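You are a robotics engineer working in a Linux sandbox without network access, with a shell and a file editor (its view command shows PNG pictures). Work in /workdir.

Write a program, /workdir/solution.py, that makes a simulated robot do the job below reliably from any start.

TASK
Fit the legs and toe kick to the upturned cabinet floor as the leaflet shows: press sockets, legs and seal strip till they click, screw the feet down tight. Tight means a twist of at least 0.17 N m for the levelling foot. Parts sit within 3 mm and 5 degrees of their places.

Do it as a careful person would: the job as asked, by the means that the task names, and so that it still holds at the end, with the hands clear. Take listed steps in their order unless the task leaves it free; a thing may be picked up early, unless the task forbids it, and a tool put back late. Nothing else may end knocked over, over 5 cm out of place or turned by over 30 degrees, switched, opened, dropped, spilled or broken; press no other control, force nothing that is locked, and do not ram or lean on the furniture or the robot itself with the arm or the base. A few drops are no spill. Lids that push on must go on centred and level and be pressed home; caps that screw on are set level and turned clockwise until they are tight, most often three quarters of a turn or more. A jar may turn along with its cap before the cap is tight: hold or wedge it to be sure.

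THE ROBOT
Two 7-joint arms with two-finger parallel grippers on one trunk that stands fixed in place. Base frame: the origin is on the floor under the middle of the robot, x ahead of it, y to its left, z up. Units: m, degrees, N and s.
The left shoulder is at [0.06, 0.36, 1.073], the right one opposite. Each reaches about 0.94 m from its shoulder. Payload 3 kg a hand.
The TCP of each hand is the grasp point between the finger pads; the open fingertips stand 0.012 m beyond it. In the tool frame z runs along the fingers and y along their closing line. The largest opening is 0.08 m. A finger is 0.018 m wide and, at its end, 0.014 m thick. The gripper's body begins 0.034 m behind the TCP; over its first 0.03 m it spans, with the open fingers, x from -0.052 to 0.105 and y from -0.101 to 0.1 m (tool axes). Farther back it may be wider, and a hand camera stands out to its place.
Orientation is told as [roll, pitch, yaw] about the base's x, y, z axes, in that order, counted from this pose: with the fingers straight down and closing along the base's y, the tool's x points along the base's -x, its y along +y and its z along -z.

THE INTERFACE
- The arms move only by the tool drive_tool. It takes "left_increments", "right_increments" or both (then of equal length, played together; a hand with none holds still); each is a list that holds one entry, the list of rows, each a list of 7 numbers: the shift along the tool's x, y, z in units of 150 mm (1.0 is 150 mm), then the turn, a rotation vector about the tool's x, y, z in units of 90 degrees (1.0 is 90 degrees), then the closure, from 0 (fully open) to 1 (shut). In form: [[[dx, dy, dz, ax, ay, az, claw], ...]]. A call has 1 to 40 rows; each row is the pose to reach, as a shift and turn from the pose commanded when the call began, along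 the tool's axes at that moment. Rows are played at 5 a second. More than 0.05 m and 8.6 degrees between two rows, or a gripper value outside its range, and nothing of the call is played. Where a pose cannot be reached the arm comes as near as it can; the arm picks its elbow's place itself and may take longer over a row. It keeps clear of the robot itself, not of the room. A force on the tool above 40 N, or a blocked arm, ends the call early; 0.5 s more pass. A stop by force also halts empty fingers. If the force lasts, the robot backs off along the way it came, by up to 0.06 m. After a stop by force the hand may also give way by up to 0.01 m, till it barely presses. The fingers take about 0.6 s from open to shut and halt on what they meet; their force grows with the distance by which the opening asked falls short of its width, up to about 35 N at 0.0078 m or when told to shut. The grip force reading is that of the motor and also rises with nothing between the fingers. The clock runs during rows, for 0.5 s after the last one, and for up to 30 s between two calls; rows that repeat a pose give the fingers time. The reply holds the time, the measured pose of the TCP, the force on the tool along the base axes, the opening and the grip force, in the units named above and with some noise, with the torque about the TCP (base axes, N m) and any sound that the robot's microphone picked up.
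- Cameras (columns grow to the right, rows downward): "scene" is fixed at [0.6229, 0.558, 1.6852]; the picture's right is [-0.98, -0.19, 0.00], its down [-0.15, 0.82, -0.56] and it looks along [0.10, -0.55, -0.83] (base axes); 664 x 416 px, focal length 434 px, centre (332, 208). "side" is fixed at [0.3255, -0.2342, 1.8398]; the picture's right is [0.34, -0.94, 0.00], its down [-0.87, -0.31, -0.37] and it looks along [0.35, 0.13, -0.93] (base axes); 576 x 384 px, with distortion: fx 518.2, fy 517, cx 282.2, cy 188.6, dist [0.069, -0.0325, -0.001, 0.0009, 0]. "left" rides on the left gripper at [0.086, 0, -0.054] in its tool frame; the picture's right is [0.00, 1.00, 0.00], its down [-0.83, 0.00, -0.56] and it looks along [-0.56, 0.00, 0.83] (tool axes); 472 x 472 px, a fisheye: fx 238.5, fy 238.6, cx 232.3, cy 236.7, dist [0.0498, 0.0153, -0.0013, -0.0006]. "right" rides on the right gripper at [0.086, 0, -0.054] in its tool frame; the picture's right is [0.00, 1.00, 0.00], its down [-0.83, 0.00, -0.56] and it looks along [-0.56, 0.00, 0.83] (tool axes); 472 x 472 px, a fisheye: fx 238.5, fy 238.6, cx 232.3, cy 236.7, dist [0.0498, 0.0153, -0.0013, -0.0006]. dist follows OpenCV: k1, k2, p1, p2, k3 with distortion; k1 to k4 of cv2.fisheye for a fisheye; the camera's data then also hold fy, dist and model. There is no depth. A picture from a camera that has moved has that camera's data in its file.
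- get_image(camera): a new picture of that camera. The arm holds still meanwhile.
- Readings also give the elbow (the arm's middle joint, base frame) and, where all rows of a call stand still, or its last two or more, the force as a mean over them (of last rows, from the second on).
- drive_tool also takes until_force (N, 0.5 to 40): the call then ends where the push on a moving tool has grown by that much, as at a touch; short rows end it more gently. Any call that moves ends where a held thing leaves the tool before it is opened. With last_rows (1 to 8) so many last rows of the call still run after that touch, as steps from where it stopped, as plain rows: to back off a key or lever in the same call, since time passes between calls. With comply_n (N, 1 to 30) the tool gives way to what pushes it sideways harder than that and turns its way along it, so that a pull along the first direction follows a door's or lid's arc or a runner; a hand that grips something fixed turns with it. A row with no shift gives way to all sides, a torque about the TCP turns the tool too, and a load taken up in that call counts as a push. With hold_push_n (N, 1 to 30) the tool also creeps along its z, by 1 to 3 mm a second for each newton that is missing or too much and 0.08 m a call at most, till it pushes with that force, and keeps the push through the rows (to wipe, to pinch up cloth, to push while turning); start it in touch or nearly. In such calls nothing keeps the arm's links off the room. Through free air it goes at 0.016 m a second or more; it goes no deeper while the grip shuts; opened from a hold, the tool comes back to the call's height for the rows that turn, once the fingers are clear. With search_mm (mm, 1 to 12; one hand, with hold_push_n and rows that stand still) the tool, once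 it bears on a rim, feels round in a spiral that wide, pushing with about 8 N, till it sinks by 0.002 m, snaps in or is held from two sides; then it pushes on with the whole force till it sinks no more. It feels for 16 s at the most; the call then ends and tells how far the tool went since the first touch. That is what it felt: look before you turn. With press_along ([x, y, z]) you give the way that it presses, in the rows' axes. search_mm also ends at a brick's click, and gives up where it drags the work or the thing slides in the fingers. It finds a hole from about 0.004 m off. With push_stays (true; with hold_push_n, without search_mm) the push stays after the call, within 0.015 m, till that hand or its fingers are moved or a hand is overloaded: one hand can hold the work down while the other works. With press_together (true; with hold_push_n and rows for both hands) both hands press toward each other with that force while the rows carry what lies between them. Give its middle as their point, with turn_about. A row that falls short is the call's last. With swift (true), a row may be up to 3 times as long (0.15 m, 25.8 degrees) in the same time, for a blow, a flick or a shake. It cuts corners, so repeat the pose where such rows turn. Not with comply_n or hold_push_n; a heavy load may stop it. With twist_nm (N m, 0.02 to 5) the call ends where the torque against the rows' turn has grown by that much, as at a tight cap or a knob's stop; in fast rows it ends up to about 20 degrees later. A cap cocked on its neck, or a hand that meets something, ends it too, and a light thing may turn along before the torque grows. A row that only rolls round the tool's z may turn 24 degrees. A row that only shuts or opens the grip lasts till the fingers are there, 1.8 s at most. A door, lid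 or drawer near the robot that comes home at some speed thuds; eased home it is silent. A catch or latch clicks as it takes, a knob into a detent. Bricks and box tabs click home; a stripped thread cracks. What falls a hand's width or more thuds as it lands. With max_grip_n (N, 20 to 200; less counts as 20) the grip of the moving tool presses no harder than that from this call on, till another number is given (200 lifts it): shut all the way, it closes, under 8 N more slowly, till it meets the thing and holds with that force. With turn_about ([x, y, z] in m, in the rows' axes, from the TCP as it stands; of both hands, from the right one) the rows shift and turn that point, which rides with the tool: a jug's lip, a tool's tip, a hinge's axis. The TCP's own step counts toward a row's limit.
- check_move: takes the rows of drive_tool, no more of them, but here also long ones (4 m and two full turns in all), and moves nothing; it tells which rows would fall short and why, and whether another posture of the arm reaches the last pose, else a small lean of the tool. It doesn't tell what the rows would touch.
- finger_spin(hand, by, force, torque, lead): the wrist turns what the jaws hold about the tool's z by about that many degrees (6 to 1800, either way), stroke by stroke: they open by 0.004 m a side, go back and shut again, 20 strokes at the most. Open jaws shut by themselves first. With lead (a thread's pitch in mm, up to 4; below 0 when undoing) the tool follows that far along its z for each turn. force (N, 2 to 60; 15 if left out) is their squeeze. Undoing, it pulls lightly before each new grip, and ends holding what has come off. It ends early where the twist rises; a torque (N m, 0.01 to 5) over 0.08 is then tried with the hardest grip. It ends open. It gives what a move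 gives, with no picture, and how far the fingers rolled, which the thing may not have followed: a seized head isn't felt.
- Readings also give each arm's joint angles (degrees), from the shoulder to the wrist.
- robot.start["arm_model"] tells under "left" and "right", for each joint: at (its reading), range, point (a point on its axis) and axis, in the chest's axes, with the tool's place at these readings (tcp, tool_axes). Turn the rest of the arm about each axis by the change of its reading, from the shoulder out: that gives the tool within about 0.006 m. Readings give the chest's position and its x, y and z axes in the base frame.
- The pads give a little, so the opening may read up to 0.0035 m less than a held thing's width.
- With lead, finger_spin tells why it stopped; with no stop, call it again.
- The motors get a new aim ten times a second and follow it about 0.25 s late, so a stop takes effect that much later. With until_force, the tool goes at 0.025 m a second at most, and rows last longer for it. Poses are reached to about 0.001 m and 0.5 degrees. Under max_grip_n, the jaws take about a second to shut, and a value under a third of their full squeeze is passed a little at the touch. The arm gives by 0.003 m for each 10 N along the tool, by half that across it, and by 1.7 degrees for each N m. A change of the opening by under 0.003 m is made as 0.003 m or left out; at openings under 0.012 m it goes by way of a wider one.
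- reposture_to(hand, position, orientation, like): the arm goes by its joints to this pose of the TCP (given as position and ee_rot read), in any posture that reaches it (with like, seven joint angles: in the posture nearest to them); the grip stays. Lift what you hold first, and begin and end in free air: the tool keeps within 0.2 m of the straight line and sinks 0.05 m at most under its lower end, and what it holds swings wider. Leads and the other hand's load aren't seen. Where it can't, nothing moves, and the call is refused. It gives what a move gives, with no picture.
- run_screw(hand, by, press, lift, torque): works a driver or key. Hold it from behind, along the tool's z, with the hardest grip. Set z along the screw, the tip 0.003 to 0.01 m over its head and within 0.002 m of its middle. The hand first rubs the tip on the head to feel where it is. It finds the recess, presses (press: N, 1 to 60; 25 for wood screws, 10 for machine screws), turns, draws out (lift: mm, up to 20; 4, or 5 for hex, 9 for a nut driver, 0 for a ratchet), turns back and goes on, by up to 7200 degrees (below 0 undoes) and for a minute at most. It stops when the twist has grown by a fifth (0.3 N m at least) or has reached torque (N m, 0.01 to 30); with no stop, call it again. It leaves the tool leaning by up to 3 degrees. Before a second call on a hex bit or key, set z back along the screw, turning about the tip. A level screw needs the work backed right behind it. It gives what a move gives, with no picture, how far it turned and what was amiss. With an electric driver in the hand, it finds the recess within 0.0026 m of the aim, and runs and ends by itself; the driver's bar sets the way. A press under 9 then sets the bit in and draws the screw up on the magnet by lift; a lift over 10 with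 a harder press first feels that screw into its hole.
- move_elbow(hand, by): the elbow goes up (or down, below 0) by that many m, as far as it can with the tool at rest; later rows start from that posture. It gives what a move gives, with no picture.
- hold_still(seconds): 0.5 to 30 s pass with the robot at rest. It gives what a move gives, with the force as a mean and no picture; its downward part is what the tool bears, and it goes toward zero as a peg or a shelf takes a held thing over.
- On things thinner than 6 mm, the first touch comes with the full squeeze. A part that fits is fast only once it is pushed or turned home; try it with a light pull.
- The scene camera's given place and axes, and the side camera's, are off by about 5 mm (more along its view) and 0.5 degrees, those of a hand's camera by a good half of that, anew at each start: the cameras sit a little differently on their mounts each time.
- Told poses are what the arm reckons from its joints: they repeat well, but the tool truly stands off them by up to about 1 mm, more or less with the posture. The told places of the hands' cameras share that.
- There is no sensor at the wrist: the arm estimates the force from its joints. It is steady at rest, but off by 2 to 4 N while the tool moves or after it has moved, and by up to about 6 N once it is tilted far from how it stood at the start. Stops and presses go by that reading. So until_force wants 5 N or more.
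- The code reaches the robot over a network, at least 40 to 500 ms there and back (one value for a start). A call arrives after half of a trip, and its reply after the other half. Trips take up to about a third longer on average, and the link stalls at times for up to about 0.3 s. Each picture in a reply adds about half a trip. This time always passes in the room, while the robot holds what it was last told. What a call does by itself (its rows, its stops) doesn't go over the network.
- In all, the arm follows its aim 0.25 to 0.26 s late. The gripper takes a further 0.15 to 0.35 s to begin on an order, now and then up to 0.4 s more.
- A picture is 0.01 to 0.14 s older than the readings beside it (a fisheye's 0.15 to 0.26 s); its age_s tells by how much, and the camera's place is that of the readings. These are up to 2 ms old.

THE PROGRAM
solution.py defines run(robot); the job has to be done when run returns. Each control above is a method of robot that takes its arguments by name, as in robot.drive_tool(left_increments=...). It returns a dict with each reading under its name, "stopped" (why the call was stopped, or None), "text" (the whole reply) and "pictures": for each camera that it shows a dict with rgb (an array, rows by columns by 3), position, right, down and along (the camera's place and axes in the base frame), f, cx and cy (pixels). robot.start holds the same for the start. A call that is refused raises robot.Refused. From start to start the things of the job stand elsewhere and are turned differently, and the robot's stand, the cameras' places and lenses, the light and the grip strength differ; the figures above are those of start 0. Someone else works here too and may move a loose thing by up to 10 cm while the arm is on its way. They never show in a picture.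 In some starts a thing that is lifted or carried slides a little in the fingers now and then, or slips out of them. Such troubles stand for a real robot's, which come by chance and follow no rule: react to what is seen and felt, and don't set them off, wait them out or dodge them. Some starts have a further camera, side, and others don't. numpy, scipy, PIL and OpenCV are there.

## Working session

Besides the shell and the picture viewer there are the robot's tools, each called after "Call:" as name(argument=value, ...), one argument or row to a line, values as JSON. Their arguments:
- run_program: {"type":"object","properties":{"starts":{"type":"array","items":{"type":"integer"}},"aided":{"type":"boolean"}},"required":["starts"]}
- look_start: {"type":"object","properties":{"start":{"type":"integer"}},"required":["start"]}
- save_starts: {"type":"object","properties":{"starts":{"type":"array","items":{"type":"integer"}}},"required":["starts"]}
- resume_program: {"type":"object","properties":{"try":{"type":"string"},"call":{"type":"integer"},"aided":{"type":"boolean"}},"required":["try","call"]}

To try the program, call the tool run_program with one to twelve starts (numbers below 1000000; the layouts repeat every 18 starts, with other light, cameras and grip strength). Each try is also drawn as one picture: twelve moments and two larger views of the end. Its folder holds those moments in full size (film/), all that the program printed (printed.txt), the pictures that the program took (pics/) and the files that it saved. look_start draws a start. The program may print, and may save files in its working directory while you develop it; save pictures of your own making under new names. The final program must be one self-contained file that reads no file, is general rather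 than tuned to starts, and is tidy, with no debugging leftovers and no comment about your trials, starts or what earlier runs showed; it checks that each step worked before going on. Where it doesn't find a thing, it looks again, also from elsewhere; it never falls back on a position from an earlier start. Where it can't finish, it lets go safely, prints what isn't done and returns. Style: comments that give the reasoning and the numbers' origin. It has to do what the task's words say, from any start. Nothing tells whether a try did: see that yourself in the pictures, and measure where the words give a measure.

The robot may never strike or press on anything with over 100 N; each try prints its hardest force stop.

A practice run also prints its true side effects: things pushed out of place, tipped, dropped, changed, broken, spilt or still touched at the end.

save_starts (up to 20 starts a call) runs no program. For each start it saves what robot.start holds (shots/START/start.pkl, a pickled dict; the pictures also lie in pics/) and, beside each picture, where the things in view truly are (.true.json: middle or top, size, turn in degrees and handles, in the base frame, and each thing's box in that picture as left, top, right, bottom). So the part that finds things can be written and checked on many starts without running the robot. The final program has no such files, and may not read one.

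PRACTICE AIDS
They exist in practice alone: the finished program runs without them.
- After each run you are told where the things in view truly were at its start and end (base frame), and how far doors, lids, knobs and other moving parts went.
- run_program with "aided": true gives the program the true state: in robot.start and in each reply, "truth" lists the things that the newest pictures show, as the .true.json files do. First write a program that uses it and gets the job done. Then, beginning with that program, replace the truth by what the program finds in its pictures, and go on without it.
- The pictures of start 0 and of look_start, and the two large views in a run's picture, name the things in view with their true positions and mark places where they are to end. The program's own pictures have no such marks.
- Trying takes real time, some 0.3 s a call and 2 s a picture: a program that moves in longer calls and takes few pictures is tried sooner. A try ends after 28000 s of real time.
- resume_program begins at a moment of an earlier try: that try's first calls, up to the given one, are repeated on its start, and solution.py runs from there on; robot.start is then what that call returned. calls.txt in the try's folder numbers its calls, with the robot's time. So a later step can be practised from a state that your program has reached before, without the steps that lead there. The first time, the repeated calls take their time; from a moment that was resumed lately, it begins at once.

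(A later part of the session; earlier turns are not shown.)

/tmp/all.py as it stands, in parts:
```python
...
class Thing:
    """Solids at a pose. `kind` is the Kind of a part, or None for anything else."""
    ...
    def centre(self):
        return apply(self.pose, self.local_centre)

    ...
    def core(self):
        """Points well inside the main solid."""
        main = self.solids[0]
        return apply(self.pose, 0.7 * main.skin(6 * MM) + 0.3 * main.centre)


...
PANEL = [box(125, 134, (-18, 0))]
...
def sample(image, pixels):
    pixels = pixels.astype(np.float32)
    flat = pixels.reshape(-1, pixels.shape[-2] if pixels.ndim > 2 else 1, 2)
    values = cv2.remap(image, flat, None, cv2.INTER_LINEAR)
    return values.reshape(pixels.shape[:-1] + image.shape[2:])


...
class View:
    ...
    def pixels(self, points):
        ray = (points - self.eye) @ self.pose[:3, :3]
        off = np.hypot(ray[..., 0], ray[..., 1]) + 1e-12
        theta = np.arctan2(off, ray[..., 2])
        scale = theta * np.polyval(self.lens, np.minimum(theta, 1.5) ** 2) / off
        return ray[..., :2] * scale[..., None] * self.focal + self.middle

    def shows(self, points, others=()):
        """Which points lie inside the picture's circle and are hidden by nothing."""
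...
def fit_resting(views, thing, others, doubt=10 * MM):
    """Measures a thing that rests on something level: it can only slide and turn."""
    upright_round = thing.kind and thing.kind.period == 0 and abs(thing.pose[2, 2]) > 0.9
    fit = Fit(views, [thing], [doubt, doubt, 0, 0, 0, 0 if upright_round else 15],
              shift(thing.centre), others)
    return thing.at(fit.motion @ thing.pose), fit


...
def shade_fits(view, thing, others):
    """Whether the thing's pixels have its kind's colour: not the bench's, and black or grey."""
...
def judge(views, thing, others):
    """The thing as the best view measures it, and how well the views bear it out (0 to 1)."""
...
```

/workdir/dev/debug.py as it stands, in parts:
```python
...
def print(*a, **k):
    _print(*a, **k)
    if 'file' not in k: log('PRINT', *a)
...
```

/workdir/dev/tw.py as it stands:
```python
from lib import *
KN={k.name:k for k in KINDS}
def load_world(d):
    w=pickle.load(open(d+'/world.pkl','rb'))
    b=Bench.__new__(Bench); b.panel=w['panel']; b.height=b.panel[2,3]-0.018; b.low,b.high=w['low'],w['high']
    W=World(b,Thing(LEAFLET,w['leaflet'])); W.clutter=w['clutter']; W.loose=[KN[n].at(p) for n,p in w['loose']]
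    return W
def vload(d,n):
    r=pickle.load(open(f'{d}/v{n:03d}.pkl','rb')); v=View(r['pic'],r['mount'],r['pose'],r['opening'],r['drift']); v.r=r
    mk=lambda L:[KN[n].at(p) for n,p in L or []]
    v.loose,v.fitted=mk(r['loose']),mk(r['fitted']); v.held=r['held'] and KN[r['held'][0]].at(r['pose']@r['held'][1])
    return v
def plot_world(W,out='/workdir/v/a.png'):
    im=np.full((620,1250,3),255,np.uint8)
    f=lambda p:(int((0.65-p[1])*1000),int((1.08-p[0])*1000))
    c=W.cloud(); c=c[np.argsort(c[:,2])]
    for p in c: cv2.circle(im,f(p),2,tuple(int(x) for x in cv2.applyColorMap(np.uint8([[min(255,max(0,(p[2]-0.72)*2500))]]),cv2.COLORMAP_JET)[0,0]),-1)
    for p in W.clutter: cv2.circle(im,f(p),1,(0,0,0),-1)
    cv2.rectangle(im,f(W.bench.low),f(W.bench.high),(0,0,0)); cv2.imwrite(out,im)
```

View /workdir/v/a.png

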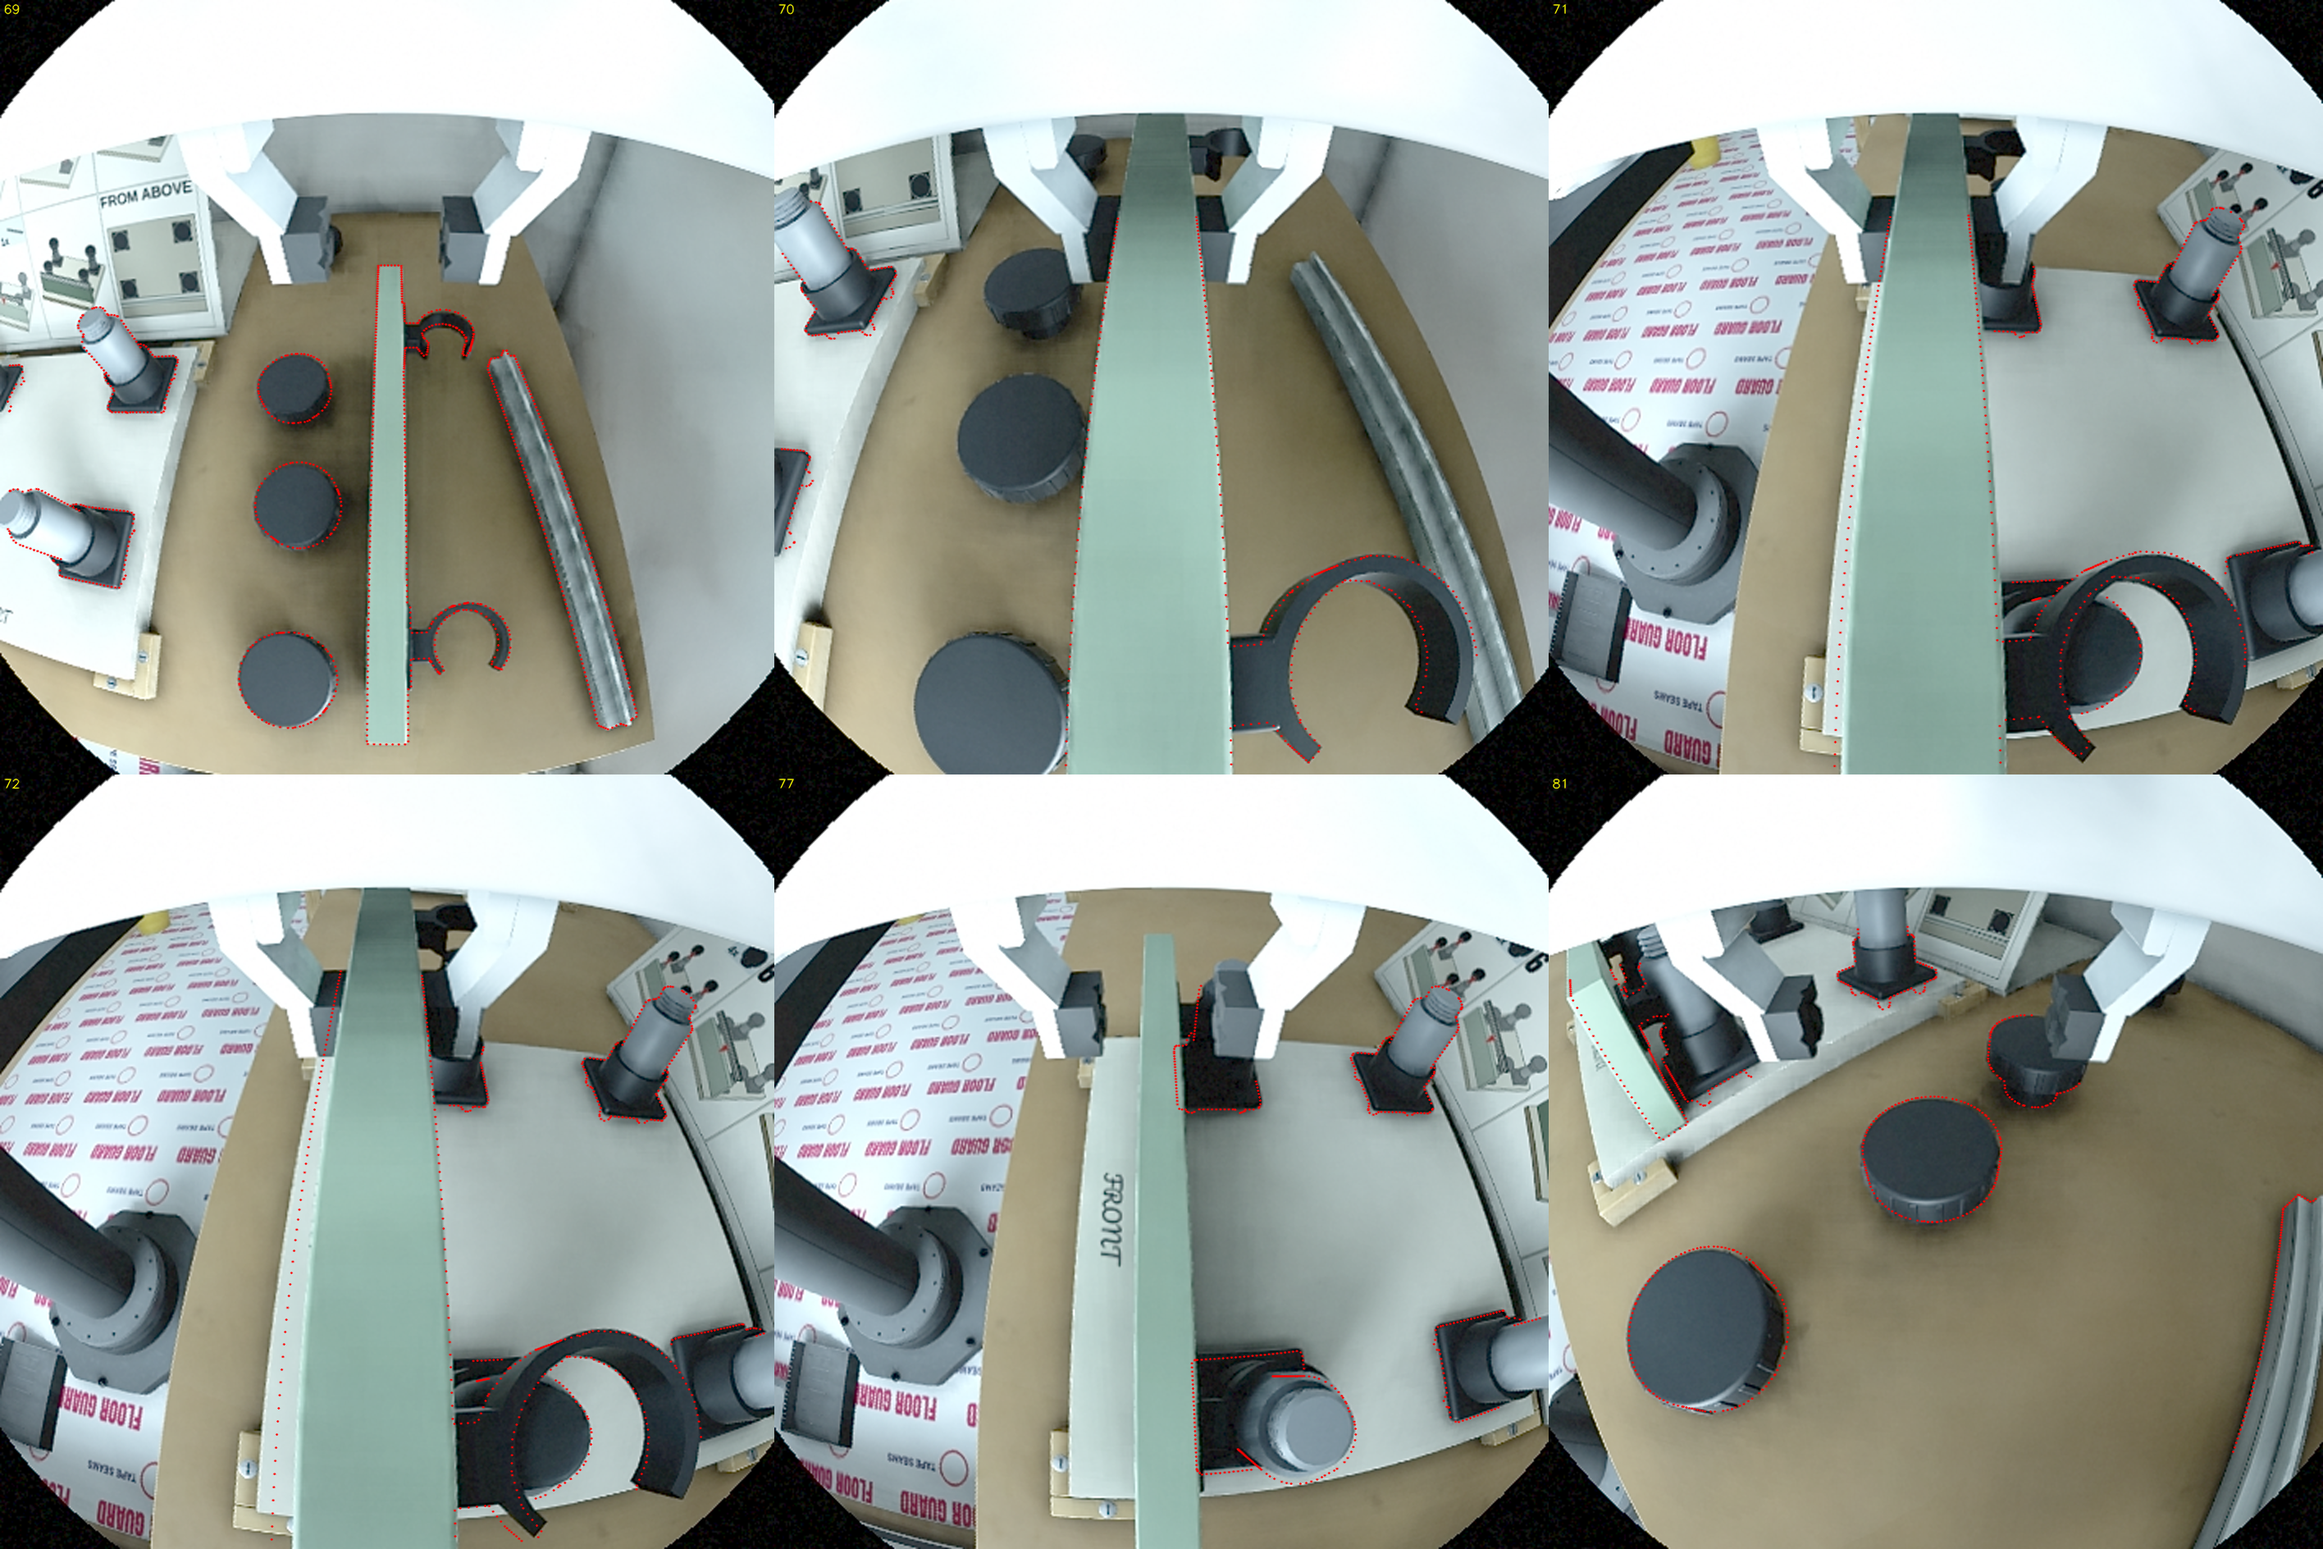

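```bash
cd /workdir/dev; W=250 ./C 025_start4 396 420 | sed 's/J \[.*Ey/Ey/' | cut -c1-230; echo ...; W=250 ./C 025_start4 500 520 | sed 's/J \[.*Ey/Ey/' | cut -c1-230; echo; W=250 ./C 025_start4 830 852 | sed 's/J \[.*Ey/Ey/'| cut -c1-200
```

```text
[ 396 688.0] . r 8 [773.5 9.1 862.7] [-0.2, -5.2, 89.6] F [-1.1, 0.5, 0.3] T [-0.15, -0.13, 0.22] o 0.049 49.4 Ey -0.23 sw 9 
[ 397 688.0] look 87 right
[ 397 688.0] > check_hold right View
[ 397 688.0] fit check_hold [87] 1 step [ 0.74 0.05 0.29 0.04 0.37 -0.11] spread [0.2 0.16 0.18 0.26 0.28 1.39] seen 0.64 sup 0.82
[ 397 688.0] < check_hold None 0.0s [ 2.63 -0.71 29.81] axis [-0.1 0. -1. ]
[ 397 688.0] fit sight_seat [87] 9 step [-0. -1.05 0.17 0. 0. 0.01] spread [0.1 0.19 0.22 0. 0. 0.1 ] seen 0.30 sup 0.84
[ 398 691.3] . r 13 {'until_force': 6} [773.6 7.9 847.5] [0.1, -5.7, 89.6] F [-0.2, 0.1, 0.4] T [0.03, 0.07, 0.12] o 0.049 49.2 Ey -0.23 sw 10 STOP  11 (right hand): touch
[ 398 691.3] < set_on [773.76 8.25 838.5 ] lean [ 5.48 -0.02] yaw 89.6 0.4s z 847.5
[ 398 691.3] > screw_down right 0 [773.76 8.25 838.5 ] lean [ 5.48 -0.02] yaw 89.6 135
[ 399 694.8] . r 12 {'hold_push_n': 5, 'twist_nm': 0.5} [772.4 9.8 846.7] [0.0, -5.4, -0.5] F [-6.9, -3.1, 3.9] T [0.39, -0.08, 0.09] o 0.049 49.4 Ey -0.2 sw -6 
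[ 400 697.1] . r 6 {'hold_push_n': 5, 'twist_nm': 0.5} [773.2 10.9 846.4] [0.0, -5.5, -45.0] F [-10.2, -1.7, 7.9] T [0.04, 0.26, 0.19] o 0.049 48.6 Ey -0.19 sw -13 
[ 401 698.6] . r 1 [773.7 11.1 845.9] [0.1, -5.6, -45.1] F [0.0, -0.6, -1.0] T [0.08, -0.04, 0.18] o 0.0642 0.0 Ey -0.19 sw -13 
[ 402 700.6] . r 6 [776.7 6.8 843.2] [0.1, -5.2, -26.8] F [0.2, 0.1, -0.2] T [0.01, 0.09, 0.2] o 0.0642 0.1 Ey -0.2 sw -10 
[ 403 702.4] . r 6 [773.9 7.9 845.9] [-0.3, -5.0, -4.1] F [-0.4, -0.5, -1.9] T [0.07, -0.1, 0.11] o 0.0642 0.0 Ey -0.2 sw -6 
[ 404 704.2] . r 6 [773.4 8.6 845.2] [-0.1, -4.8, 18.3] F [1.0, -0.9, -1.1] T [-0.01, -0.06, 0.2] o 0.0642 0.1 Ey -0.21 sw -2 
[ 405 706.1] . r 6 [773.6 8.5 845.6] [0.1, -4.8, 40.9] F [-0.5, -1.3, -1.1] T [0.14, 0.0, 0.25] o 0.0642 0.1 Ey -0.22 sw 2 
[ 406 708.0] . r 6 [774.3 7.9 846.4] [0.0, -4.8, 63.3] F [-1.0, -0.6, 0.2] T [0.12, -0.04, 0.15] o 0.0642 0.0 Ey -0.23 sw 6 
[ 407 709.5] . r 4 [774.4 8.4 846. ] [0.0, -5.2, 74.5] F [1.5, -2.2, -0.5] T [0.32, 0.18, 0.31] o 0.0642 0.0 Ey -0.23 sw 8 
[ 408 711.5] . r 2 {'max_grip_n': 20} [773.8 8.7 845.7] [0.0, -5.3, 74.5] F [0.6, -0.5, -1.0] T [0.37, 0.28, 0.32] o 0.0494 17.3 Ey -0.23 sw 8 
[ 409 714.6] . r 12 {'hold_push_n': 5, 'twist_nm': 0.5} [773.1 9.4 845.1] [0.0, -5.1, -15.0] F [-4.4, 2.7, 6.0] T [-0.01, 0.0, 0.17] o 0.0494 17.6 Ey -0.2 sw -7 
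[ 410 716.4] . r 6 {'hold_push_n': 5, 'twist_nm': 0.5} [773.5 9.9 844.8] [0.0, -4.9, -60.4] F [-4.3, 6.5, 4.3] T [-0.13, -0.09, 0.17] o 0.0494 18.0 Ey -0.2 sw -14 
[ 411 718.3] . r 1 [773.5 10. 844.9] [0.0, -5.0, -60.4] F [-1.1, 1.3, -0.2] T [-0.07, -0.18, 0.16] o 0.0642 0.2 Ey -0.2 sw -14 
[ 412 720.2] . r 6 [775.2 6.5 840.8] [-0.1, -5.0, -41.8] F [-1.2, -1.9, -1.1] T [0.1, -0.24, 0.18] o 0.0642 0.1 Ey -0.2 sw -11 
[ 413 722.0] . r 6 [774.1 8.2 844. ] [-0.2, -4.9, -19.3] F [1.3, 1.5, -0.3] T [-0.22, -0.09, 0.05] o 0.0642 0.1 Ey -0.2 sw -8 
[ 414 723.9] . r 6 [774. 8.7 845.2] [0.0, -4.9, 3.4] F [1.0, -0.1, -0.9] T [-0.03, 0.13, 0.28] o 0.0642 0.1 Ey -0.21 sw -4 
[ 415 725.9] . r 6 [774.4 8.1 844.1] [-0.1, -5.1, 26.0] F [0.2, -0.6, 0.3] T [0.18, 0.01, 0.12] o 0.0642 0.1 Ey -0.21 sw 0 
[ 416 727.8] . r 6 [774.6 7.6 844.2] [0.1, -5.1, 48.5] F [-1.5, -0.9, -0.1] T [0.08, -0.13, 0.23] o 0.0642 0.0 Ey -0.22 sw 5 
[ 417 730.1] . r 8 [774.6 8.2 844.8] [0.0, -5.0, 74.7] F [1.0, 0.9, 0.0] T [-0.02, 0.14, 0.15] o 0.0642 0.1 Ey -0.23 sw 9 
[ 418 732.1] . r 2 {'max_grip_n': 20} [773.8 8.5 844.8] [0.0, -5.1, 74.7] F [-0.8, 1.8, -0.4] T [0.14, 0.19, 0.15] o 0.0498 17.1 Ey -0.23 sw 9 
[ 419 735.2] . r 12 {'hold_push_n': 5, 'twist_nm': 0.5} [772.9 9.6 844.3] [0.0, -5.2, -15.2] F [-5.4, 1.4, 5.2] T [-0.16, -0.21, 0.2] o 0.0498 17.2 Ey -0.2 sw -7 
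[ 420 737.0] . r 6 {'hold_push_n': 5, 'twist_nm': 0.5} [773.3 10. 843.9] [0.0, -4.6, -60.2] F [-3.4, 4.6, 4.8] T [-0.02, 0.14, 0.03] o 0.0498 17.0 Ey -0.2 sw -13 
...
[ 500 892.6] . r 12 {'hold_push_n': 5, 'twist_nm': 0.5} [773.3 8.2 834.1] [0.0, -4.8, 62.5] F [-1.7, -0.6, -0.1] T [0.02, 0.05, 0.09] o 0.0498 18.3 Ey -0.23 sw 9 STOP  3 (right hand): the torque grew by the amount asked; th
[ 501 894.5] . r 6 [773.2 8.6 834.2] [0.0, -4.9, 51.5] F [-2.3, 0.8, -0.3] T [0.05, -0.23, 0.49] o 0.0498 18.6 Ey -0.23 sw 7 
[ 502 895.7] . r 1 [773.1 8.6 834.2] [0.0, -4.9, 51.0] F [-2.0, 0.5, -0.3] T [0.05, -0.16, 0.19] o 0.0638 0.1 Ey -0.23 sw 7 
[ 503 897.8] . r 2 {'max_grip_n': 20} [773.1 8.6 834.2] [0.0, -4.9, 51.0] F [-2.1, 0.5, -0.3] T [0.05, -0.18, 0.19] o 0.0498 18.3 Ey -0.23 sw 7 
[ 504 899.1] . r 1 [773.1 8.6 834.2] [0.0, -4.9, 51.0] F [-2.1, 0.5, -0.3] T [0.04, -0.18, 0.19] o 0.0638 0.2 Ey -0.23 sw 7 
[ 505 901.3] . r 8 [774.7 8.3 834.3] [-0.2, -4.9, 74.5] F [0.7, -0.4, 1.5] T [0.04, 0.04, 0.19] o 0.0638 0.0 Ey -0.23 sw 11 
[ 506 903.2] . r 2 {'max_grip_n': 20} [774. 8.7 834.1] [0.0, -4.8, 74.6] F [-4.0, -0.6, 1.7] T [0.02, 0.07, 0.19] o 0.0498 18.5 Ey -0.23 sw 11 
[ 507 904.5] . r 12 {'hold_push_n': 5, 'twist_nm': 0.5} [773.6 8.8 833.7] [0.0, -4.9, 62.6] F [-2.4, -0.2, -0.1] T [0.14, -0.23, 0.0] o 0.0498 17.4 Ey -0.23 sw 9 STOP  3 (right hand): the torque grew by the amount asked; th
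[ 508 906.3] . r 6 [773.7 9.3 833.9] [0.1, -4.9, 51.4] F [-1.6, -1.7, -0.4] T [0.25, 0.03, 0.35] o 0.0498 17.7 Ey -0.23 sw 7 
[ 509 907.6] . r 1 [773.9 8.9 833.9] [0.1, -4.9, 50.9] F [-0.5, -1.4, -0.2] T [0.11, -0.03, 0.07] o 0.0638 0.1 Ey -0.23 sw 7 
[ 510 909.8] . r 2 {'max_grip_n': 20} [773.7 9.2 833.9] [0.0, -4.9, 50.9] F [-0.8, -1.0, 0.0] T [0.07, -0.06, 0.07] o 0.0498 18.1 Ey -0.23 sw 7 
[ 511 910.9] . r 1 [773.7 9.1 833.9] [0.0, -4.9, 50.9] F [-0.6, -1.1, -0.1] T [0.08, -0.05, 0.06] o 0.0638 0.1 Ey -0.23 sw 7 
[ 512 913.2] . r 8 [774.7 8. 833.8] [-0.2, -4.9, 74.4] F [1.3, 0.5, -0.4] T [-0.01, 0.14, 0.28] o 0.0638 0.1 Ey -0.23 sw 11 
[ 513 915.2] . r 2 {'max_grip_n': 20} [773.7 8.3 833.9] [-0.1, -5.0, 74.5] F [-0.3, 1.1, -0.1] T [0.01, 0.14, 0.22] o 0.0498 18.7 Ey -0.23 sw 11 
[ 514 916.5] . r 12 {'hold_push_n': 5, 'twist_nm': 0.5} [773.5 8.4 833.5] [-0.1, -5.1, 63.3] F [-2.2, 1.0, -1.2] T [0.04, -0.08, 0.1] o 0.0498 17.4 Ey -0.23 sw 10 STOP  3 (right hand): the torque grew by the amount asked; t
[ 515 918.4] . r 6 [773.2 8.7 833.6] [-0.2, -5.1, 52.5] F [0.2, -0.7, -1.7] T [0.07, -0.12, 0.47] o 0.0498 18.1 Ey -0.23 sw 8 
[ 516 919.5] . r 1 [773.2 8.7 833.7] [-0.2, -5.1, 51.5] F [0.7, 0.1, -2.5] T [0.0, -0.09, 0.04] o 0.0638 0.0 Ey -0.23 sw 7 
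[ 517 920.8] . r 1 [773.2 8.7 833.6] [-0.2, -5.1, 51.5] F [0.6, 0.0, -2.4] T [0.02, -0.11, 0.06] o 0.0779 0.1 Ey -0.23 sw 7 
[ 518 922.3] . r 4 [770. 4.7 892.7] [-0.2, -5.1, 51.5] F [-1.5, 0.6, -1.5] T [0.05, -0.15, 0.16] o 0.0779 0.0 Ey -0.23 sw 7 
[ 518 922.3] > check_fitted right foot 0
[ 519 922.3] look 88 right
[ 519 922.3] fit sight_seat [88] 9 step [0.12 0.93 0.53 0. 0. 0.02] spread [0.12 0.17 0.27 0. 0. 0.09] seen 0.26 sup 0.88
[ 519 922.3] fit check_fitted [88] 1 step [ 0.06 0.02 -0.81 0.17 0.16 0. ] spread [0.32 0.35 0.35 0.65 0.63 0. ] seen 0.93 sup 0.90
[ 519 922.3] ADVANCE foot 1
[ 519 922.3] > choose_grasp list function 1
[ 519 922.3] < choose_grasp Grasp(right foot [ 765.61 -311.92 736.4 ] [ 765.61 -311.92 750.15] lean [0. 0.] yaw 45.0 cost 9) 0.3s 
[ 519 922.3] > take Grasp(right foot [ 765.61 -311.92 736.4 ] [ 765.61 -311.92 750.15] lean [0. 0.] yaw 45.0 cost 9)
[ 520 925.5] . r 6 [ 722.3 -206.6 847.2] [-0.2, -1.8, 47.3] F [-0.5, -0.8, -1.4] T [0.22, 0.04, 0.15] o 0.0627 0.1 Ey -0.32 sw 4 

[ 830 1514.4] look 103 right
[ 830 1514.4] fit sight_seat [103] 12 step [ 0.22 0.42 -0.29 0. 0. -0.05] spread [0.22 0.18 0.22 0. 0. 0.08] seen 0.45 sup 0.81
[ 830 1514.4] fit check_fitted [103] 1 step [ 0.24 -0.05 -1.11 0.25 0.18 0. ] spread [0.3 0.4 0.44 0.72 0.72 0. ] seen 1.00 sup 0.88
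[ 830 1514.4] ADVANCE seal strip None
[ 830 1514.4] > choose_grasp list function None
[ 830 1514.4] < choose_grasp Grasp(right seal strip [ 666.41 -490.85 730.9 ] [ 666.41 -490.85 734.4 ] lean [0. 0.] yaw 8.4 cost 11) 0.2s 
[ 830 1514.4] > take Grasp(right seal strip [ 666.41 -490.85 730.9 ] [ 666.41 -490.85 734.4 ] lean [0. 0.] yaw 8.4 cost 11)
[ 831 1517.0] . r 6 [ 653.6 -323.9 882.4] [-0.2, -0.4, 55.8] F [-0.7, 1.4, -1.0] T [-0.12, 0.04, 0.16] o 0.0464 0.0 Ey -0.35 sw 0 
[ 832 1518.9] . r 6 [ 664.3 -467.5 867.6] [0.2, 0.0, 15.1] F [-2.1, -0.2, -0.1] T [0.14, -0.17, 0.11] o 0.0346 0.0 Ey -0.38 sw -5 
[ 833 1520.1] . r 3 [ 666.9 -490.7 864. ] [0.1, 0.0, 8.6] F [0.1, -0.3, -0.6] T [0.09, 0.04, 0.0] o 0.0346 0.1 Ey -0.38 sw -6 
[ 834 1520.1] look 104 right
[ 835 1521.9] . r 4 [ 666.8 -491.3 778.7] [0.0, 0.0, 8.6] F [-2.5, -0.5, -0.9] T [0.03, -0.33, 0.24] o 0.0346 0.1 Ey -0.38 sw -7 
[ 836 1524.4] . r 9 {'until_force': 7} [ 666.5 -491.2 734.4] [0.0, 0.0, 8.6] F [-0.4, -0.3, 1.5] T [0.23, 0.07, 0.23] o 0.0346 0.0 Ey -0.39 sw -6 
[ 837 1525.9] . r 2 {'max_grip_n': 200} [ 666.5 -491.1 734.6] [0.0, 0.0, 8.1] F [-0.6, 0.6, 3.0] T [0.09, 0.48, 0.17] o 0.0198 48.7 Ey -0.39 sw -7 
[ 838 1527.4] . r 4 [ 665.9 -491. 769.3] [0.0, 0.0, 8.1] F [0.1, 1.0, -1.5] T [-0.08, 0.18, 0.03] o 0.0198 48.7 Ey -0.38 sw -7 
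[ 838 1527.4] > check_hold right
[ 839 1527.4] look 105 right
[ 839 1527.4] fit check_hold [105] 1 step [-0. -0.13 -0.2 -0. 0.24 -0.23] spread [0.5 0.12 0.22 0.3 0.21 0.09] seen 0.30 sup 1.00
[ 839 1527.4] < check_hold None 0.0s [ 0.06 -0.13 13.8 ] axis [-0. -0. -1.]
[ 839 1527.4] ADVANCE seal strip None
[ 839 1527.4] > install right None [606.15 -84.84 821.7 ] lean [ 0.24 -0.01] yaw 89.5 0
[ 839 1527.4] > set_on right None [606.15 -84.84 821.7 ] lean [ 0.24 -0.01] yaw 89.5
[ 840 1529.8] . r 6 [ 655.7 -423.7 889.9] [-0.2, 0.0, 21.8] F [-1.6, -1.4, -1.1] T [0.31, -0.26, -0.05] o 0.0198 48.9 Ey -0.36 sw -4 
[ 841 1531.7] . r 6 [ 625.6 -219.8 888.7] [0.4, -0.2, 62.3] F [-1.8, -1.5, 0.2] T [0.32, -0.2, 0.29] o 0.0198 49.7 Ey -0.32 sw 1 
[ 842 1533.7] . r 7 [606.1 -84.8 843.5] [0.1, -0.3, 89.3] F [0.1, -0.6, 1.9] T [0.19, 0.05, 0.17] o 0.0198 49.4 Ey -0.27 sw 4 
[ 843 1533.7] look 106 right
[ 843 1533.7] > check_hold right View
[ 843 1533.7] fit check_hold [106] 1 step [-0. -0.62 -0.09 0. -0.06 -0.08] spread [0.5 0.11 0.21 0.3 0.2 0.08] seen 0.33 sup 0.99
[ 843 1533.7] < check_hold None 0.0s [ 0.04 -0.75 13.71] axis [-0. -0. -1.]
[ 843 1533.7] fit sight_seat [106] 13 step [-0.16 -0.58 -0.01 0. 0. 0.05] spread [0.11 0.08 0.14 0. 0. 0.06] seen 0.15 sup 0.80
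[ 844 1537.3] . r 12 {'until_force': 6} [606.2 -85.1 823.6] [0.0, 0.0, 89.6] F [-1.1, 0.8, 5.9] T [-0.09, 0.08, 0.25] o 0.0198 49.2 Ey -0.27 sw 4 
[ 844 1537.3] < set_on [605.37 -85.42 821.6 ] lean [ 0.18 -0.01] yaw 89.5 0.6s z 823.6
[ 844 1537.3] > press_home right [605.37 -85.42 821.6 ] lean [ 0.18 -0.01] yaw 89.5
[ 845 1540.0] . r 10 {'hold_push_n': 30} [605.9 -84.4 822.6] [-0.5, -0.1, 89.8] F [-2.9, 0.3, 30.2] T [-0.22, 0.28, 0.29] o 0.0198 48.7 Ey -0.27 sw 4 {'heard': 'snap'} 
[ 846 1541.7] . r 5 {'hold_push_n': 2} [606.1 -84.4 822.7] [-0.1, -0.1, 89.8] F [-0.5, 3.6, 0.4] T [-0.04, 0.03, 0.33] o 0.0198 48.9 Ey -0.27 sw 4 
[ 847 1542.9] . r 1 [606.1 -85.3 821.7] [-0.1, -0.1, 89.8] F [-1.1, -0.3, 0.3] T [0.03, -0.04, 0.25] o 0.0338 0.1 Ey -0.27 sw 4 
[ 848 1544.4] . r 4 [605.8 -85.4 882.6] [-0.1, -0.1, 89.8] F [1.3, 0.0, -1.5] T [-0.1, 0.19, 0.1] o 0.0338 0.0 Ey -0.28 sw 4 
[ 848 1544.4] > check_fitted right seal strip None
[ 849 1544.4] look 107 right
[ 849 1544.4] fit sight_seat [107] 13 step [ 0.22 0.55 -0.7 0. 0. -0.03] spread [0.1 0.09 0.16 0. 0. 0.05] seen 0.30 sup 0.85
[ 849 1544.4] fit check_fitted [107] 1 step [ 0. 0.11 3.93 -0.12 0.31 0.31] spread [0.5 0.25 0.8 0.85 0.53 0.06] seen 0.93 sup 0.90
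[ 849 1544.4] PRINT The seal strip does not sit right.
[ 850 1546.8] . r 6 [ 620.3 -233.5 945.3] [0.1, -0.4, 51.2] F [0.1, -0.5, -2.1] T [0.11, -0.03, 0.17] o 0.0338 0.1 Ey -0.33 sw 0 
[ 851 1548.6] . r 6 [ 634.1 -381.3 1009.3] [-0.3, -0.2, 12.4] F [-1.2, 0.8, 0.2] T [-0.02, 0.09, 0.09] o 0.0338 0.1 Ey -0.36 sw -1 
[ 852 1550.1] . r 4 [ 639.3 -429.6 1029.8] [0.0, -0.1, 0.0] F [-1.1, -0.2, -0.2] T [-0.02, 0.06, 0.09] o 0.0338 0.1 Ey -0.37 sw -2 
[ 852 1550.1] END cpu 90.36355535999999
```

```bash
cd /workdir/dev; W=300 ./C 025_start4 398 830 | grep "hold_push\|screw_down\|STOP\|PRINT\|ADVANCE\|< choose\|lay_down" | sed "s/J \[.*Ey/Ey/; s/{'hold_push_n': 5, 'twist_nm': 0.5}/S/; s/ Ey.* sw/ sw/; s/(right hand): the torque grew.*/TQ/" | cut -c1-150 | awk 'NR<30 || !/ r 12 S/ || /STOP/'
```

```text
[ 398 691.3] . r 13 {'until_force': 6} [773.6 7.9 847.5] [0.1, -5.7, 89.6] F [-0.2, 0.1, 0.4] T [0.03, 0.07, 0.12] o 0.049 49.2 sw 10 STOP  11 (right 
[ 398 691.3] > screw_down right 0 [773.76 8.25 838.5 ] lean [ 5.48 -0.02] yaw 89.6 135
[ 399 694.8] . r 12 S [772.4 9.8 846.7] [0.0, -5.4, -0.5] F [-6.9, -3.1, 3.9] T [0.39, -0.08, 0.09] o 0.049 49.4 sw -6 
[ 400 697.1] . r 6 S [773.2 10.9 846.4] [0.0, -5.5, -45.0] F [-10.2, -1.7, 7.9] T [0.04, 0.26, 0.19] o 0.049 48.6 sw -13 
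[ 409 714.6] . r 12 S [773.1 9.4 845.1] [0.0, -5.1, -15.0] F [-4.4, 2.7, 6.0] T [-0.01, 0.0, 0.17] o 0.0494 17.6 sw -7 
[ 410 716.4] . r 6 S [773.5 9.9 844.8] [0.0, -4.9, -60.4] F [-4.3, 6.5, 4.3] T [-0.13, -0.09, 0.17] o 0.0494 18.0 sw -14 
[ 419 735.2] . r 12 S [772.9 9.6 844.3] [0.0, -5.2, -15.2] F [-5.4, 1.4, 5.2] T [-0.16, -0.21, 0.2] o 0.0498 17.2 sw -7 
[ 420 737.0] . r 6 S [773.3 10. 843.9] [0.0, -4.6, -60.2] F [-3.4, 4.6, 4.8] T [-0.02, 0.14, 0.03] o 0.0498 17.0 sw -13 
[ 429 755.6] . r 12 S [773.3 9.5 843.4] [0.1, -5.2, -15.2] F [-4.7, -0.4, 5.3] T [0.29, -0.04, 0.23] o 0.0494 17.8 sw -6 
[ 430 757.5] . r 6 S [773.6 9.9 843. ] [0.1, -4.8, -60.2] F [-2.7, 3.3, 4.9] T [0.06, 0.13, 0.16] o 0.0494 17.7 sw -12 
[ 439 777.1] . r 12 S [772.9 9.9 842.5] [0.1, -5.2, -15.2] F [-1.9, -1.2, 5.8] T [-0.08, 0.11, 0.22] o 0.0498 17.4 sw -5 
[ 440 779.0] . r 6 S [773.1 10.6 841.9] [0.1, -4.8, -60.4] F [-3.7, 3.0, 4.8] T [0.19, 0.01, 0.12] o 0.0498 17.3 sw -12 
[ 449 797.5] . r 12 S [772.6 9.4 841.5] [0.1, -5.1, -15.2] F [-0.6, 1.8, 3.9] T [-0.01, 0.29, 0.17] o 0.0494 17.4 sw -5 
[ 450 799.3] . r 6 S [773.4 10.4 841.2] [-0.1, -4.9, -60.3] F [-5.7, 4.5, 3.6] T [-0.1, -0.22, 0.17] o 0.0494 17.8 sw -12 
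[ 459 817.5] . r 12 S [773.4 9.6 839.7] [0.1, -5.0, -15.2] F [-2.6, -0.3, 7.9] T [0.08, 0.05, 0.43] o 0.0498 17.4 sw -5 
[ 460 819.3] . r 6 S [773.7 9.9 839.3] [0.2, -4.8, -60.2] F [-3.2, 4.3, 4.3] T [-0.08, 0.03, 0.19] o 0.0498 17.5 sw -11 
[ 469 838.0] . r 12 S [773.1 9.6 838.7] [0.1, -5.1, -15.6] F [-2.9, 0.8, 5.9] T [0.11, 0.06, 0.24] o 0.0494 17.6 sw -5 
[ 470 839.9] . r 6 S [773.6 10.1 838.4] [0.1, -5.1, -59.6] F [-4.5, 2.3, 6.6] T [0.23, 0.15, 0.43] o 0.0494 17.8 sw -11 
[ 479 856.7] . r 12 S [772.8 7.7 837.3] [0.2, -5.3, 61.1] F [-2.2, 1.1, 0.2] T [-0.12, 0.03, 0.08] o 0.0498 17.8 sw 9 STOP  3 TQ
[ 486 868.8] . r 12 S [773.1 8. 836.4] [0.0, -5.1, 60.8] F [-1.6, -1.1, 0.9] T [0.09, 0.27, 0.15] o 0.0498 17.2 sw 9 STOP  3 TQ
[ 493 880.6] . r 12 S [772.7 7.6 835.3] [0.1, -5.2, 60.9] F [-2.2, -1.0, -0.2] T [0.14, 0.16, 0.12] o 0.0498 17.0 sw 9 STOP  3 TQ
[ 500 892.6] . r 12 S [773.3 8.2 834.1] [0.0, -4.8, 62.5] F [-1.7, -0.6, -0.1] T [0.02, 0.05, 0.09] o 0.0498 18.3 sw 9 STOP  3 TQ
[ 507 904.5] . r 12 S [773.6 8.8 833.7] [0.0, -4.9, 62.6] F [-2.4, -0.2, -0.1] T [0.14, -0.23, 0.0] o 0.0498 17.4 sw 9 STOP  3 TQ
[ 514 916.5] . r 12 S [773.5 8.4 833.5] [-0.1, -5.1, 63.3] F [-2.2, 1.0, -1.2] T [0.04, -0.08, 0.1] o 0.0498 17.4 sw 10 STOP  3 TQ
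[ 519 922.3] ADVANCE foot 1
[ 519 922.3] < choose_grasp Grasp(right foot [ 765.61 -311.92 736.4 ] [ 765.61 -311.92 750.15] lean [0. 0.] yaw 45.0 cost 9) 0.3s 
[ 527 934.2] ADVANCE foot 1
[ 534 946.3] . r 13 {'until_force': 6} [ 772.6 -180.6 847.1] [0.2, -0.1, 164.6] F [-2.2, -0.7, 1.1] T [0.04, -0.09, 0.14] o 0.049 49.6 sw 13 STOP  9 (
[ 534 946.3] > screw_down right 1 [ 772.63 -180.77 838.25] lean [-0.05 0.07] yaw 164.7 255
[ 537 956.7] . r 10 S [ 773.3 -180.4 844.9] [0.2, -0.2, -90.4] F [-5.1, -0.2, 6.5] T [-0.03, 0.0, 0.06] o 0.049 48.9 sw -20 
[ 556 994.2] . r 10 S [ 773. -180.3 843.1] [-0.2, 0.3, -90.5] F [0.1, 1.5, 3.6] T [-0.12, -0.09, 0.18] o 0.0498 17.9 sw -22 
[ 577 1034.3] . r 10 S [ 773.1 -180.6 841. ] [0.0, 0.0, -90.5] F [-1.6, 1.9, 4.7] T [0.05, -0.11, 0.26] o 0.0498 18.0 sw -19 
[ 596 1072.3] . r 10 S [ 773.3 -180.4 838.9] [-0.1, 0.0, -90.4] F [-2.7, -0.7, 7.1] T [-0.03, -0.02, 0.33] o 0.0498 17.5 sw -17 
[ 614 1104.1] . r 12 S [ 773.2 -181.5 837.6] [-0.2, 0.1, 99.9] F [-0.1, 0.4, 0.1] T [-0.04, 0.05, 0.03] o 0.0498 18.8 sw 3 STOP  10 TQ
[ 619 1110.2] ADVANCE foot 2
[ 619 1110.2] < choose_grasp Grasp(right foot [ 580.35 -322.68 736.4 ] [ 580.35 -322.68 750.15] lean [0. 0.] yaw 45.0 cost 9) 0.2s 
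[ 627 1122.3] ADVANCE foot 2
[ 633 1134.0] . r 13 {'until_force': 6} [643.2 9.8 847.9] [0.0, -0.6, 179.7] F [-2.1, -1.0, 0.5] T [0.17, -0.12, 0.38] o 0.049 48.2 sw 12 STOP  11 (ri
[ 633 1134.0] > screw_down right 2 [642.76 9.86 838.77] lean [-0.01 0.66] yaw 179.7 240
[ 636 1143.3] . r 8 S [644.3 9.8 845.9] [0.0, -0.6, -60.2] F [-10.2, 0.9, 5.4] T [-0.15, 0.02, 0.21] o 0.049 48.0 sw -16 
[ 654 1178.1] . r 8 S [643.8 11. 843.5] [-0.1, -0.1, -60.3] F [-6.2, 2.8, 6.5] T [0.13, 0.26, 0.06] o 0.0498 17.1 sw -14 
[ 670 1210.8] . r 8 S [643.8 10.8 841.9] [-0.1, -0.1, -60.2] F [-7.0, 2.4, 7.1] T [-0.04, 0.13, 0.24] o 0.0494 17.9 sw -12 
[ 687 1245.3] . r 8 S [644. 10.4 840.1] [-0.2, 0.2, -60.2] F [-6.1, -0.8, 5.9] T [0.07, 0.29, 0.32] o 0.0494 17.7 sw -16 
[ 704 1278.0] . r 12 S [644.2 10.4 837.9] [-0.3, -0.3, 42.6] F [1.0, -0.5, -0.9] T [0.2, 0.17, 0.08] o 0.0498 17.3 sw -1 STOP  7 TQ
[ 709 1284.0] ADVANCE foot 3
[ 709 1284.0] < choose_grasp Grasp(right foot [ 940.11 -311.91 736.4 ] [ 935.81 -319.98 746.66] lean [ 22.25 -41.75] yaw -160.9 cost 102) 5.3s 
[ 724 1311.6] < choose_grasp Grasp(right foot [ 652.64 -340.39 736.4 ] [ 652.64 -340.39 750.15] lean [0. 0.] yaw 45.0 cost 9) 0.2s 
[ 724 1311.6] > lay_down right [ 658.31 -345.24 747.58] lean [28.93 36.99] yaw -38.0
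[ 735 1333.3] . r 17 {'until_force': 5} [ 658.6 -345.2 748.2] [0.3, 47.0, -37.9] F [-0.7, -0.9, 2.3] T [0.09, -0.12, 0.17] o 0.0494 48.4 sw -12 STOP  
[ 737 1336.1] ADVANCE foot 3
[ 737 1336.1] < choose_grasp Grasp(right foot [ 652.64 -340.39 736.4 ] [ 652.64 -340.39 750.15] lean [0. 0.] yaw 45.0 cost 9) 0.2s 
[ 746 1349.5] ADVANCE foot 3
[ 754 1362.2] . r 13 {'until_force': 6} [ 642.4 -179.8 847.5] [0.1, -0.5, 179.9] F [-0.2, -1.3, 2.1] T [0.2, 0.01, 0.14] o 0.049 49.4 sw 6 STOP  9 (ri
[ 754 1362.2] > screw_down right 3 [ 642.54 -180.07 838.13] lean [-0.05 0.5 ] yaw 179.9 255
[ 757 1371.9] . r 10 S [ 644. -180.1 845.6] [0.1, -0.6, -74.9] F [-4.0, 3.8, 4.8] T [-0.12, -0.12, 0.15] o 0.049 49.0 sw -17 
[ 775 1407.6] . r 10 S [ 643.1 -180.6 842.9] [0.1, 0.1, -75.4] F [4.7, 0.3, 4.5] T [0.21, 0.06, 0.4] o 0.0494 17.2 sw -10 
[ 792 1442.2] . r 10 S [ 643.5 -180. 841.2] [0.0, 0.2, -75.1] F [-0.5, 0.4, 5.0] T [0.02, -0.03, 0.14] o 0.0494 17.5 sw -9 
[ 809 1477.4] . r 10 S [ 643.6 -179.8 839.1] [-0.1, -0.3, -75.2] F [-1.5, -2.0, 4.3] T [0.48, -0.08, 0.07] o 0.0498 17.8 sw -9 
[ 825 1508.8] . r 12 S [ 643.4 -180.3 837.5] [-0.2, 0.1, 108.2] F [0.0, 0.5, -0.3] T [0.03, 0.15, -0.02] o 0.0494 17.4 sw 4 STOP  11 TQ
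[ 830 1514.4] ADVANCE seal strip None
[ 830 1514.4] < choose_grasp Grasp(right seal strip [ 666.41 -490.85 730.9 ] [ 666.41 -490.85 734.4 ] lean [0. 0.] yaw 8.4 cost 11) 0.2s 
```

```bash
cd /workdir/dev; grep -l crack ../runs/*/printed.txt ../runs/*/log.txt; cat lib.py | head -30; cat > t12.py <<'EOF'
from tw import *
d=glob.glob('../runs/'+sys.argv[1]+'*')[0]; W=load_world(d)
for n in map(int,sys.argv[2:]):
    v=vload(d,n); print('view',n,'bench',v.bench_bright,'body',v.rgb[-45:-15,170:300].mean((0,1)))
    for t in v.loose:
        others=[o for o in v.loose+v.fitted if o is not t]+[Thing(PANEL,W.panel),W.leaflet]
        f,fit=fit_resting([v],t,others); core=f.core(); core=core[v.shows(core,others)]
        if len(core)<5: continue
        px=v.pixels(core)
        print('  ',t.kind.name,t.centre.round(3),'seen %.2f sup %.2f'%(fit.seen,fit.support),'spread',(fit.spread[:2]*1e3).round(2),'shade',shade_fits(v,f,others),'share %.2f'%(np.median(sample(v.bright,px))/v.bench_bright),'warm',np.percentile(sample(v.warm,px),[50,70]).round(2),'green %.2f'%sample(v.green,px).mean(),'judge %.2f'%judge([v],t,others)[1])
EOF
python3 t12.py 025 69 81 85
```

```text
import glob,pickle,os,sys
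def load(upto='99'):
    src=''.join(open(f).read() for f in sorted(glob.glob('/workdir/dev/src/*.py')) if os.path.basename(f)[:2]<=upto)
    g={'__name__':'__main__'}; open('/tmp/all.py','w').write(src); exec(compile(src,'/tmp/all.py','exec'),g); return g
globals().update({k:v for k,v in load(os.environ.get('UPTO','99')).items() if not k.startswith('__')})
np.set_printoptions(precision=2,suppress=True,linewidth=170)
def oldview(f,mount=np.zeros(6)):
    pic,p,R,o,t=pickle.load(open(f,'rb')); T=shift(p); T[:3,:3]=R
    return View(pic,mount,T,o)
NAMES={'leg socket':SOCKET,'cabinet leg':LEG,'levelling foot':FOOT,'toe kick board':BOARD,'floor seal strip':STRIP}
def from_truth(t):
    k=NAMES.get(t['name'])
    if k is None: return None
    x,y,z=t['centre']
    return k.resting(0,x,y,t['yaw'],0.72)
def draw(view,things,scale=2,others=(),crop=None,gamma=0.6,colour=(0,0,255)):
    im=cv2.resize((255*(view.rgb[...,::-1]/255.)**gamma).astype(np.uint8),None,fx=scale,fy=scale,interpolation=cv2.INTER_CUBIC)
    P=[]
    for t in things:
        p,o=t.outline(view.eye,max(norm(t.centre-view.eye)/240*2.5,0.0005)); p=p[view.shows(p,[x for x in (*things,*others) if x is not t])]
        for u in view.pixels(p): cv2.circle(im,tuple(np.round(((u+0.5)*scale-0.5)*16).astype(int)),12,colour,-1,cv2.LINE_AA,4); P.append(u)
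    if crop and P:
        c=((np.min(P,0)+np.max(P,0))/2*scale).astype(int)
        im=cv2.getRectSubPix(im,(crop,crop),tuple(c.astype(float)))
    return cv2.rotate(im,cv2.ROTATE_180)
def montage(ims,cols,out='/workdir/v/a.png'):
    ims=list(ims)
    while len(ims)%cols: ims.append(ims[0]*0)
    cv2.imwrite(out,np.vstack([np.hstack(ims[i:i+cols]) for i in range(0,len(ims),cols)]))
def label(im,text):
view 69 bench 54.78808 body [254.71 254.76 254.75]
   seal strip [ 0.67 -0.49  0.73] seen 0.99 sup 1.00 spread [0.39 0.15] shade False share 1.12 warm [-0.36 -0.33] green 0.96 judge 0.00Traceback (most recent call last):
  File "/workdir/dev/t12.py", line 7, in <module>
    f,fit=fit_resting([v],t,others); core=f.core(); core=core[v.shows(core,others)]
          ~~~~~~~~~~~^^^^^^^^^^^^^^
  File "/tmp/all.py", line 498, in fit_resting
    fit = Fit(views, [thing], [doubt, doubt, 0, 0, 0, 0 if upright_round else 15],
              shift(thing.centre), others)
  File "/tmp/all.py", line 474, in __init__
    found = [edge_offsets(view, now, others, window * MM) for view in views]
             ~~~~~~~~~~~~^^^^^^^^^^^^^^^^^^^^^^^^^^^^^^^^
  File "/tmp/all.py", line 448, in edge_offsets
    profile = sample(view.tone, pixels[:, None] + steps[:, None] * normal[:, None])
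  File "/tmp/all.py", line 299, in sample
    values = cv2.remap(image, flat, None, cv2.INTER_LINEAR)
cv2.error: OpenCV(4.12.0) /io/opencv/modules/imgproc/src/imgwarp.cpp:1703: error: (-215:Assertion failed) !_map1.empty() in function 'remap'
```

```bash
cd /workdir/dev; ls ../runs; for d in ../runs/*; do echo -n "$(basename $d):$(ls $d/*.pkl 2>/dev/null | wc -l) "; done; echo; cat t9.py | head -40; ls ../shots/0 ../shots/0/pics
```

```text
002_start2
003_start2
004_start0
005_start0
005_start15
005_start16
005_start30
005_start5
005_start8
006_start0
007_start0
008_start0
009_start0
010_start0
011_start0
012_start0
013_start0
014_start0
015_start0
016_start0
017_start0
018_start0
019_start0
020_start0
021_start0
022_start0
024_start4
024_start7
025_start4
002_start2:0 003_start2:0 004_start0:18 005_start0:24 005_start15:24 005_start16:24 005_start30:24 005_start5:24 005_start8:24 006_start0:5 007_start0:0 008_start0:0 009_start0:0 010_start0:0 011_start0:0 012_start0:0 013_start0:0 014_start0:0 015_start0:0 016_start0:0 017_start0:36 018_start0:155 019_start0:0 020_start0:0 021_start0:69 022_start0:0 024_start4:59 024_start7:43 025_start4:144 
from lib import *
cal=pickle.load(open('cal017.pkl','rb')); m=cal['r'][0]; ims=[]
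d='../runs/011_start0/pics/'
v=pngview(d+'109_right.png',m,0.04)
b,f=fit_resting([v],BOARD.resting(0,0.692,-0.389,180,0.7205),[]); print(b.pose,f.support); ims.append(draw(v,[b],2))
v=pngview(d+'116_right.png',m,0.016); T=v.hand.pose
h=BOARD.at(T@spin(Y,180)@spin(Z,180)@shift([0,0,-0.066]))
f=Fit([v],[h],[3*MM,1*MM,3*MM,1,3,1],T); print(f.step*[1000,1000,1000,1,1,1],f.spread*[1000,1000,1000,1,1,1],f.support); ims.append(draw(v,[h.at(f.motion@h.pose)],2))
d='../runs/016_start0/pics/'
v=pngview(d+'222_right.png',m,0.045)
b,f=fit_resting([v],STRIP.resting(0,0.70,-0.488,171,0.7205),[]); print(b.pose,f.support); ims.append(draw(v,[b],2))
v=pngview(d+'228_right.png',m,0.0203); T=v.hand.pose
h=STRIP.at(T@spin(Y,180)@spin(Z,180)@shift([0,0,-0.015]))
f=Fit([v],[h],[3*MM,1*MM,3*MM,1,3,1],T); print(f.step*[1000,1000,1000,1,1,1],f.spread*[1000,1000,1000,1,1,1],f.support); ims.append(draw(v,[h.at(f.motion@h.pose)],2))
montage(ims,2)
../shots/0:
pics
start.pkl

../shots/0/pics:
000_left.json
000_left.png
000_left.true.json
000_right.json
000_right.png
000_right.true.json
000_scene.json
000_scene.png
000_scene.true.json
000_side.json
000_side.png
000_side.true.json
```

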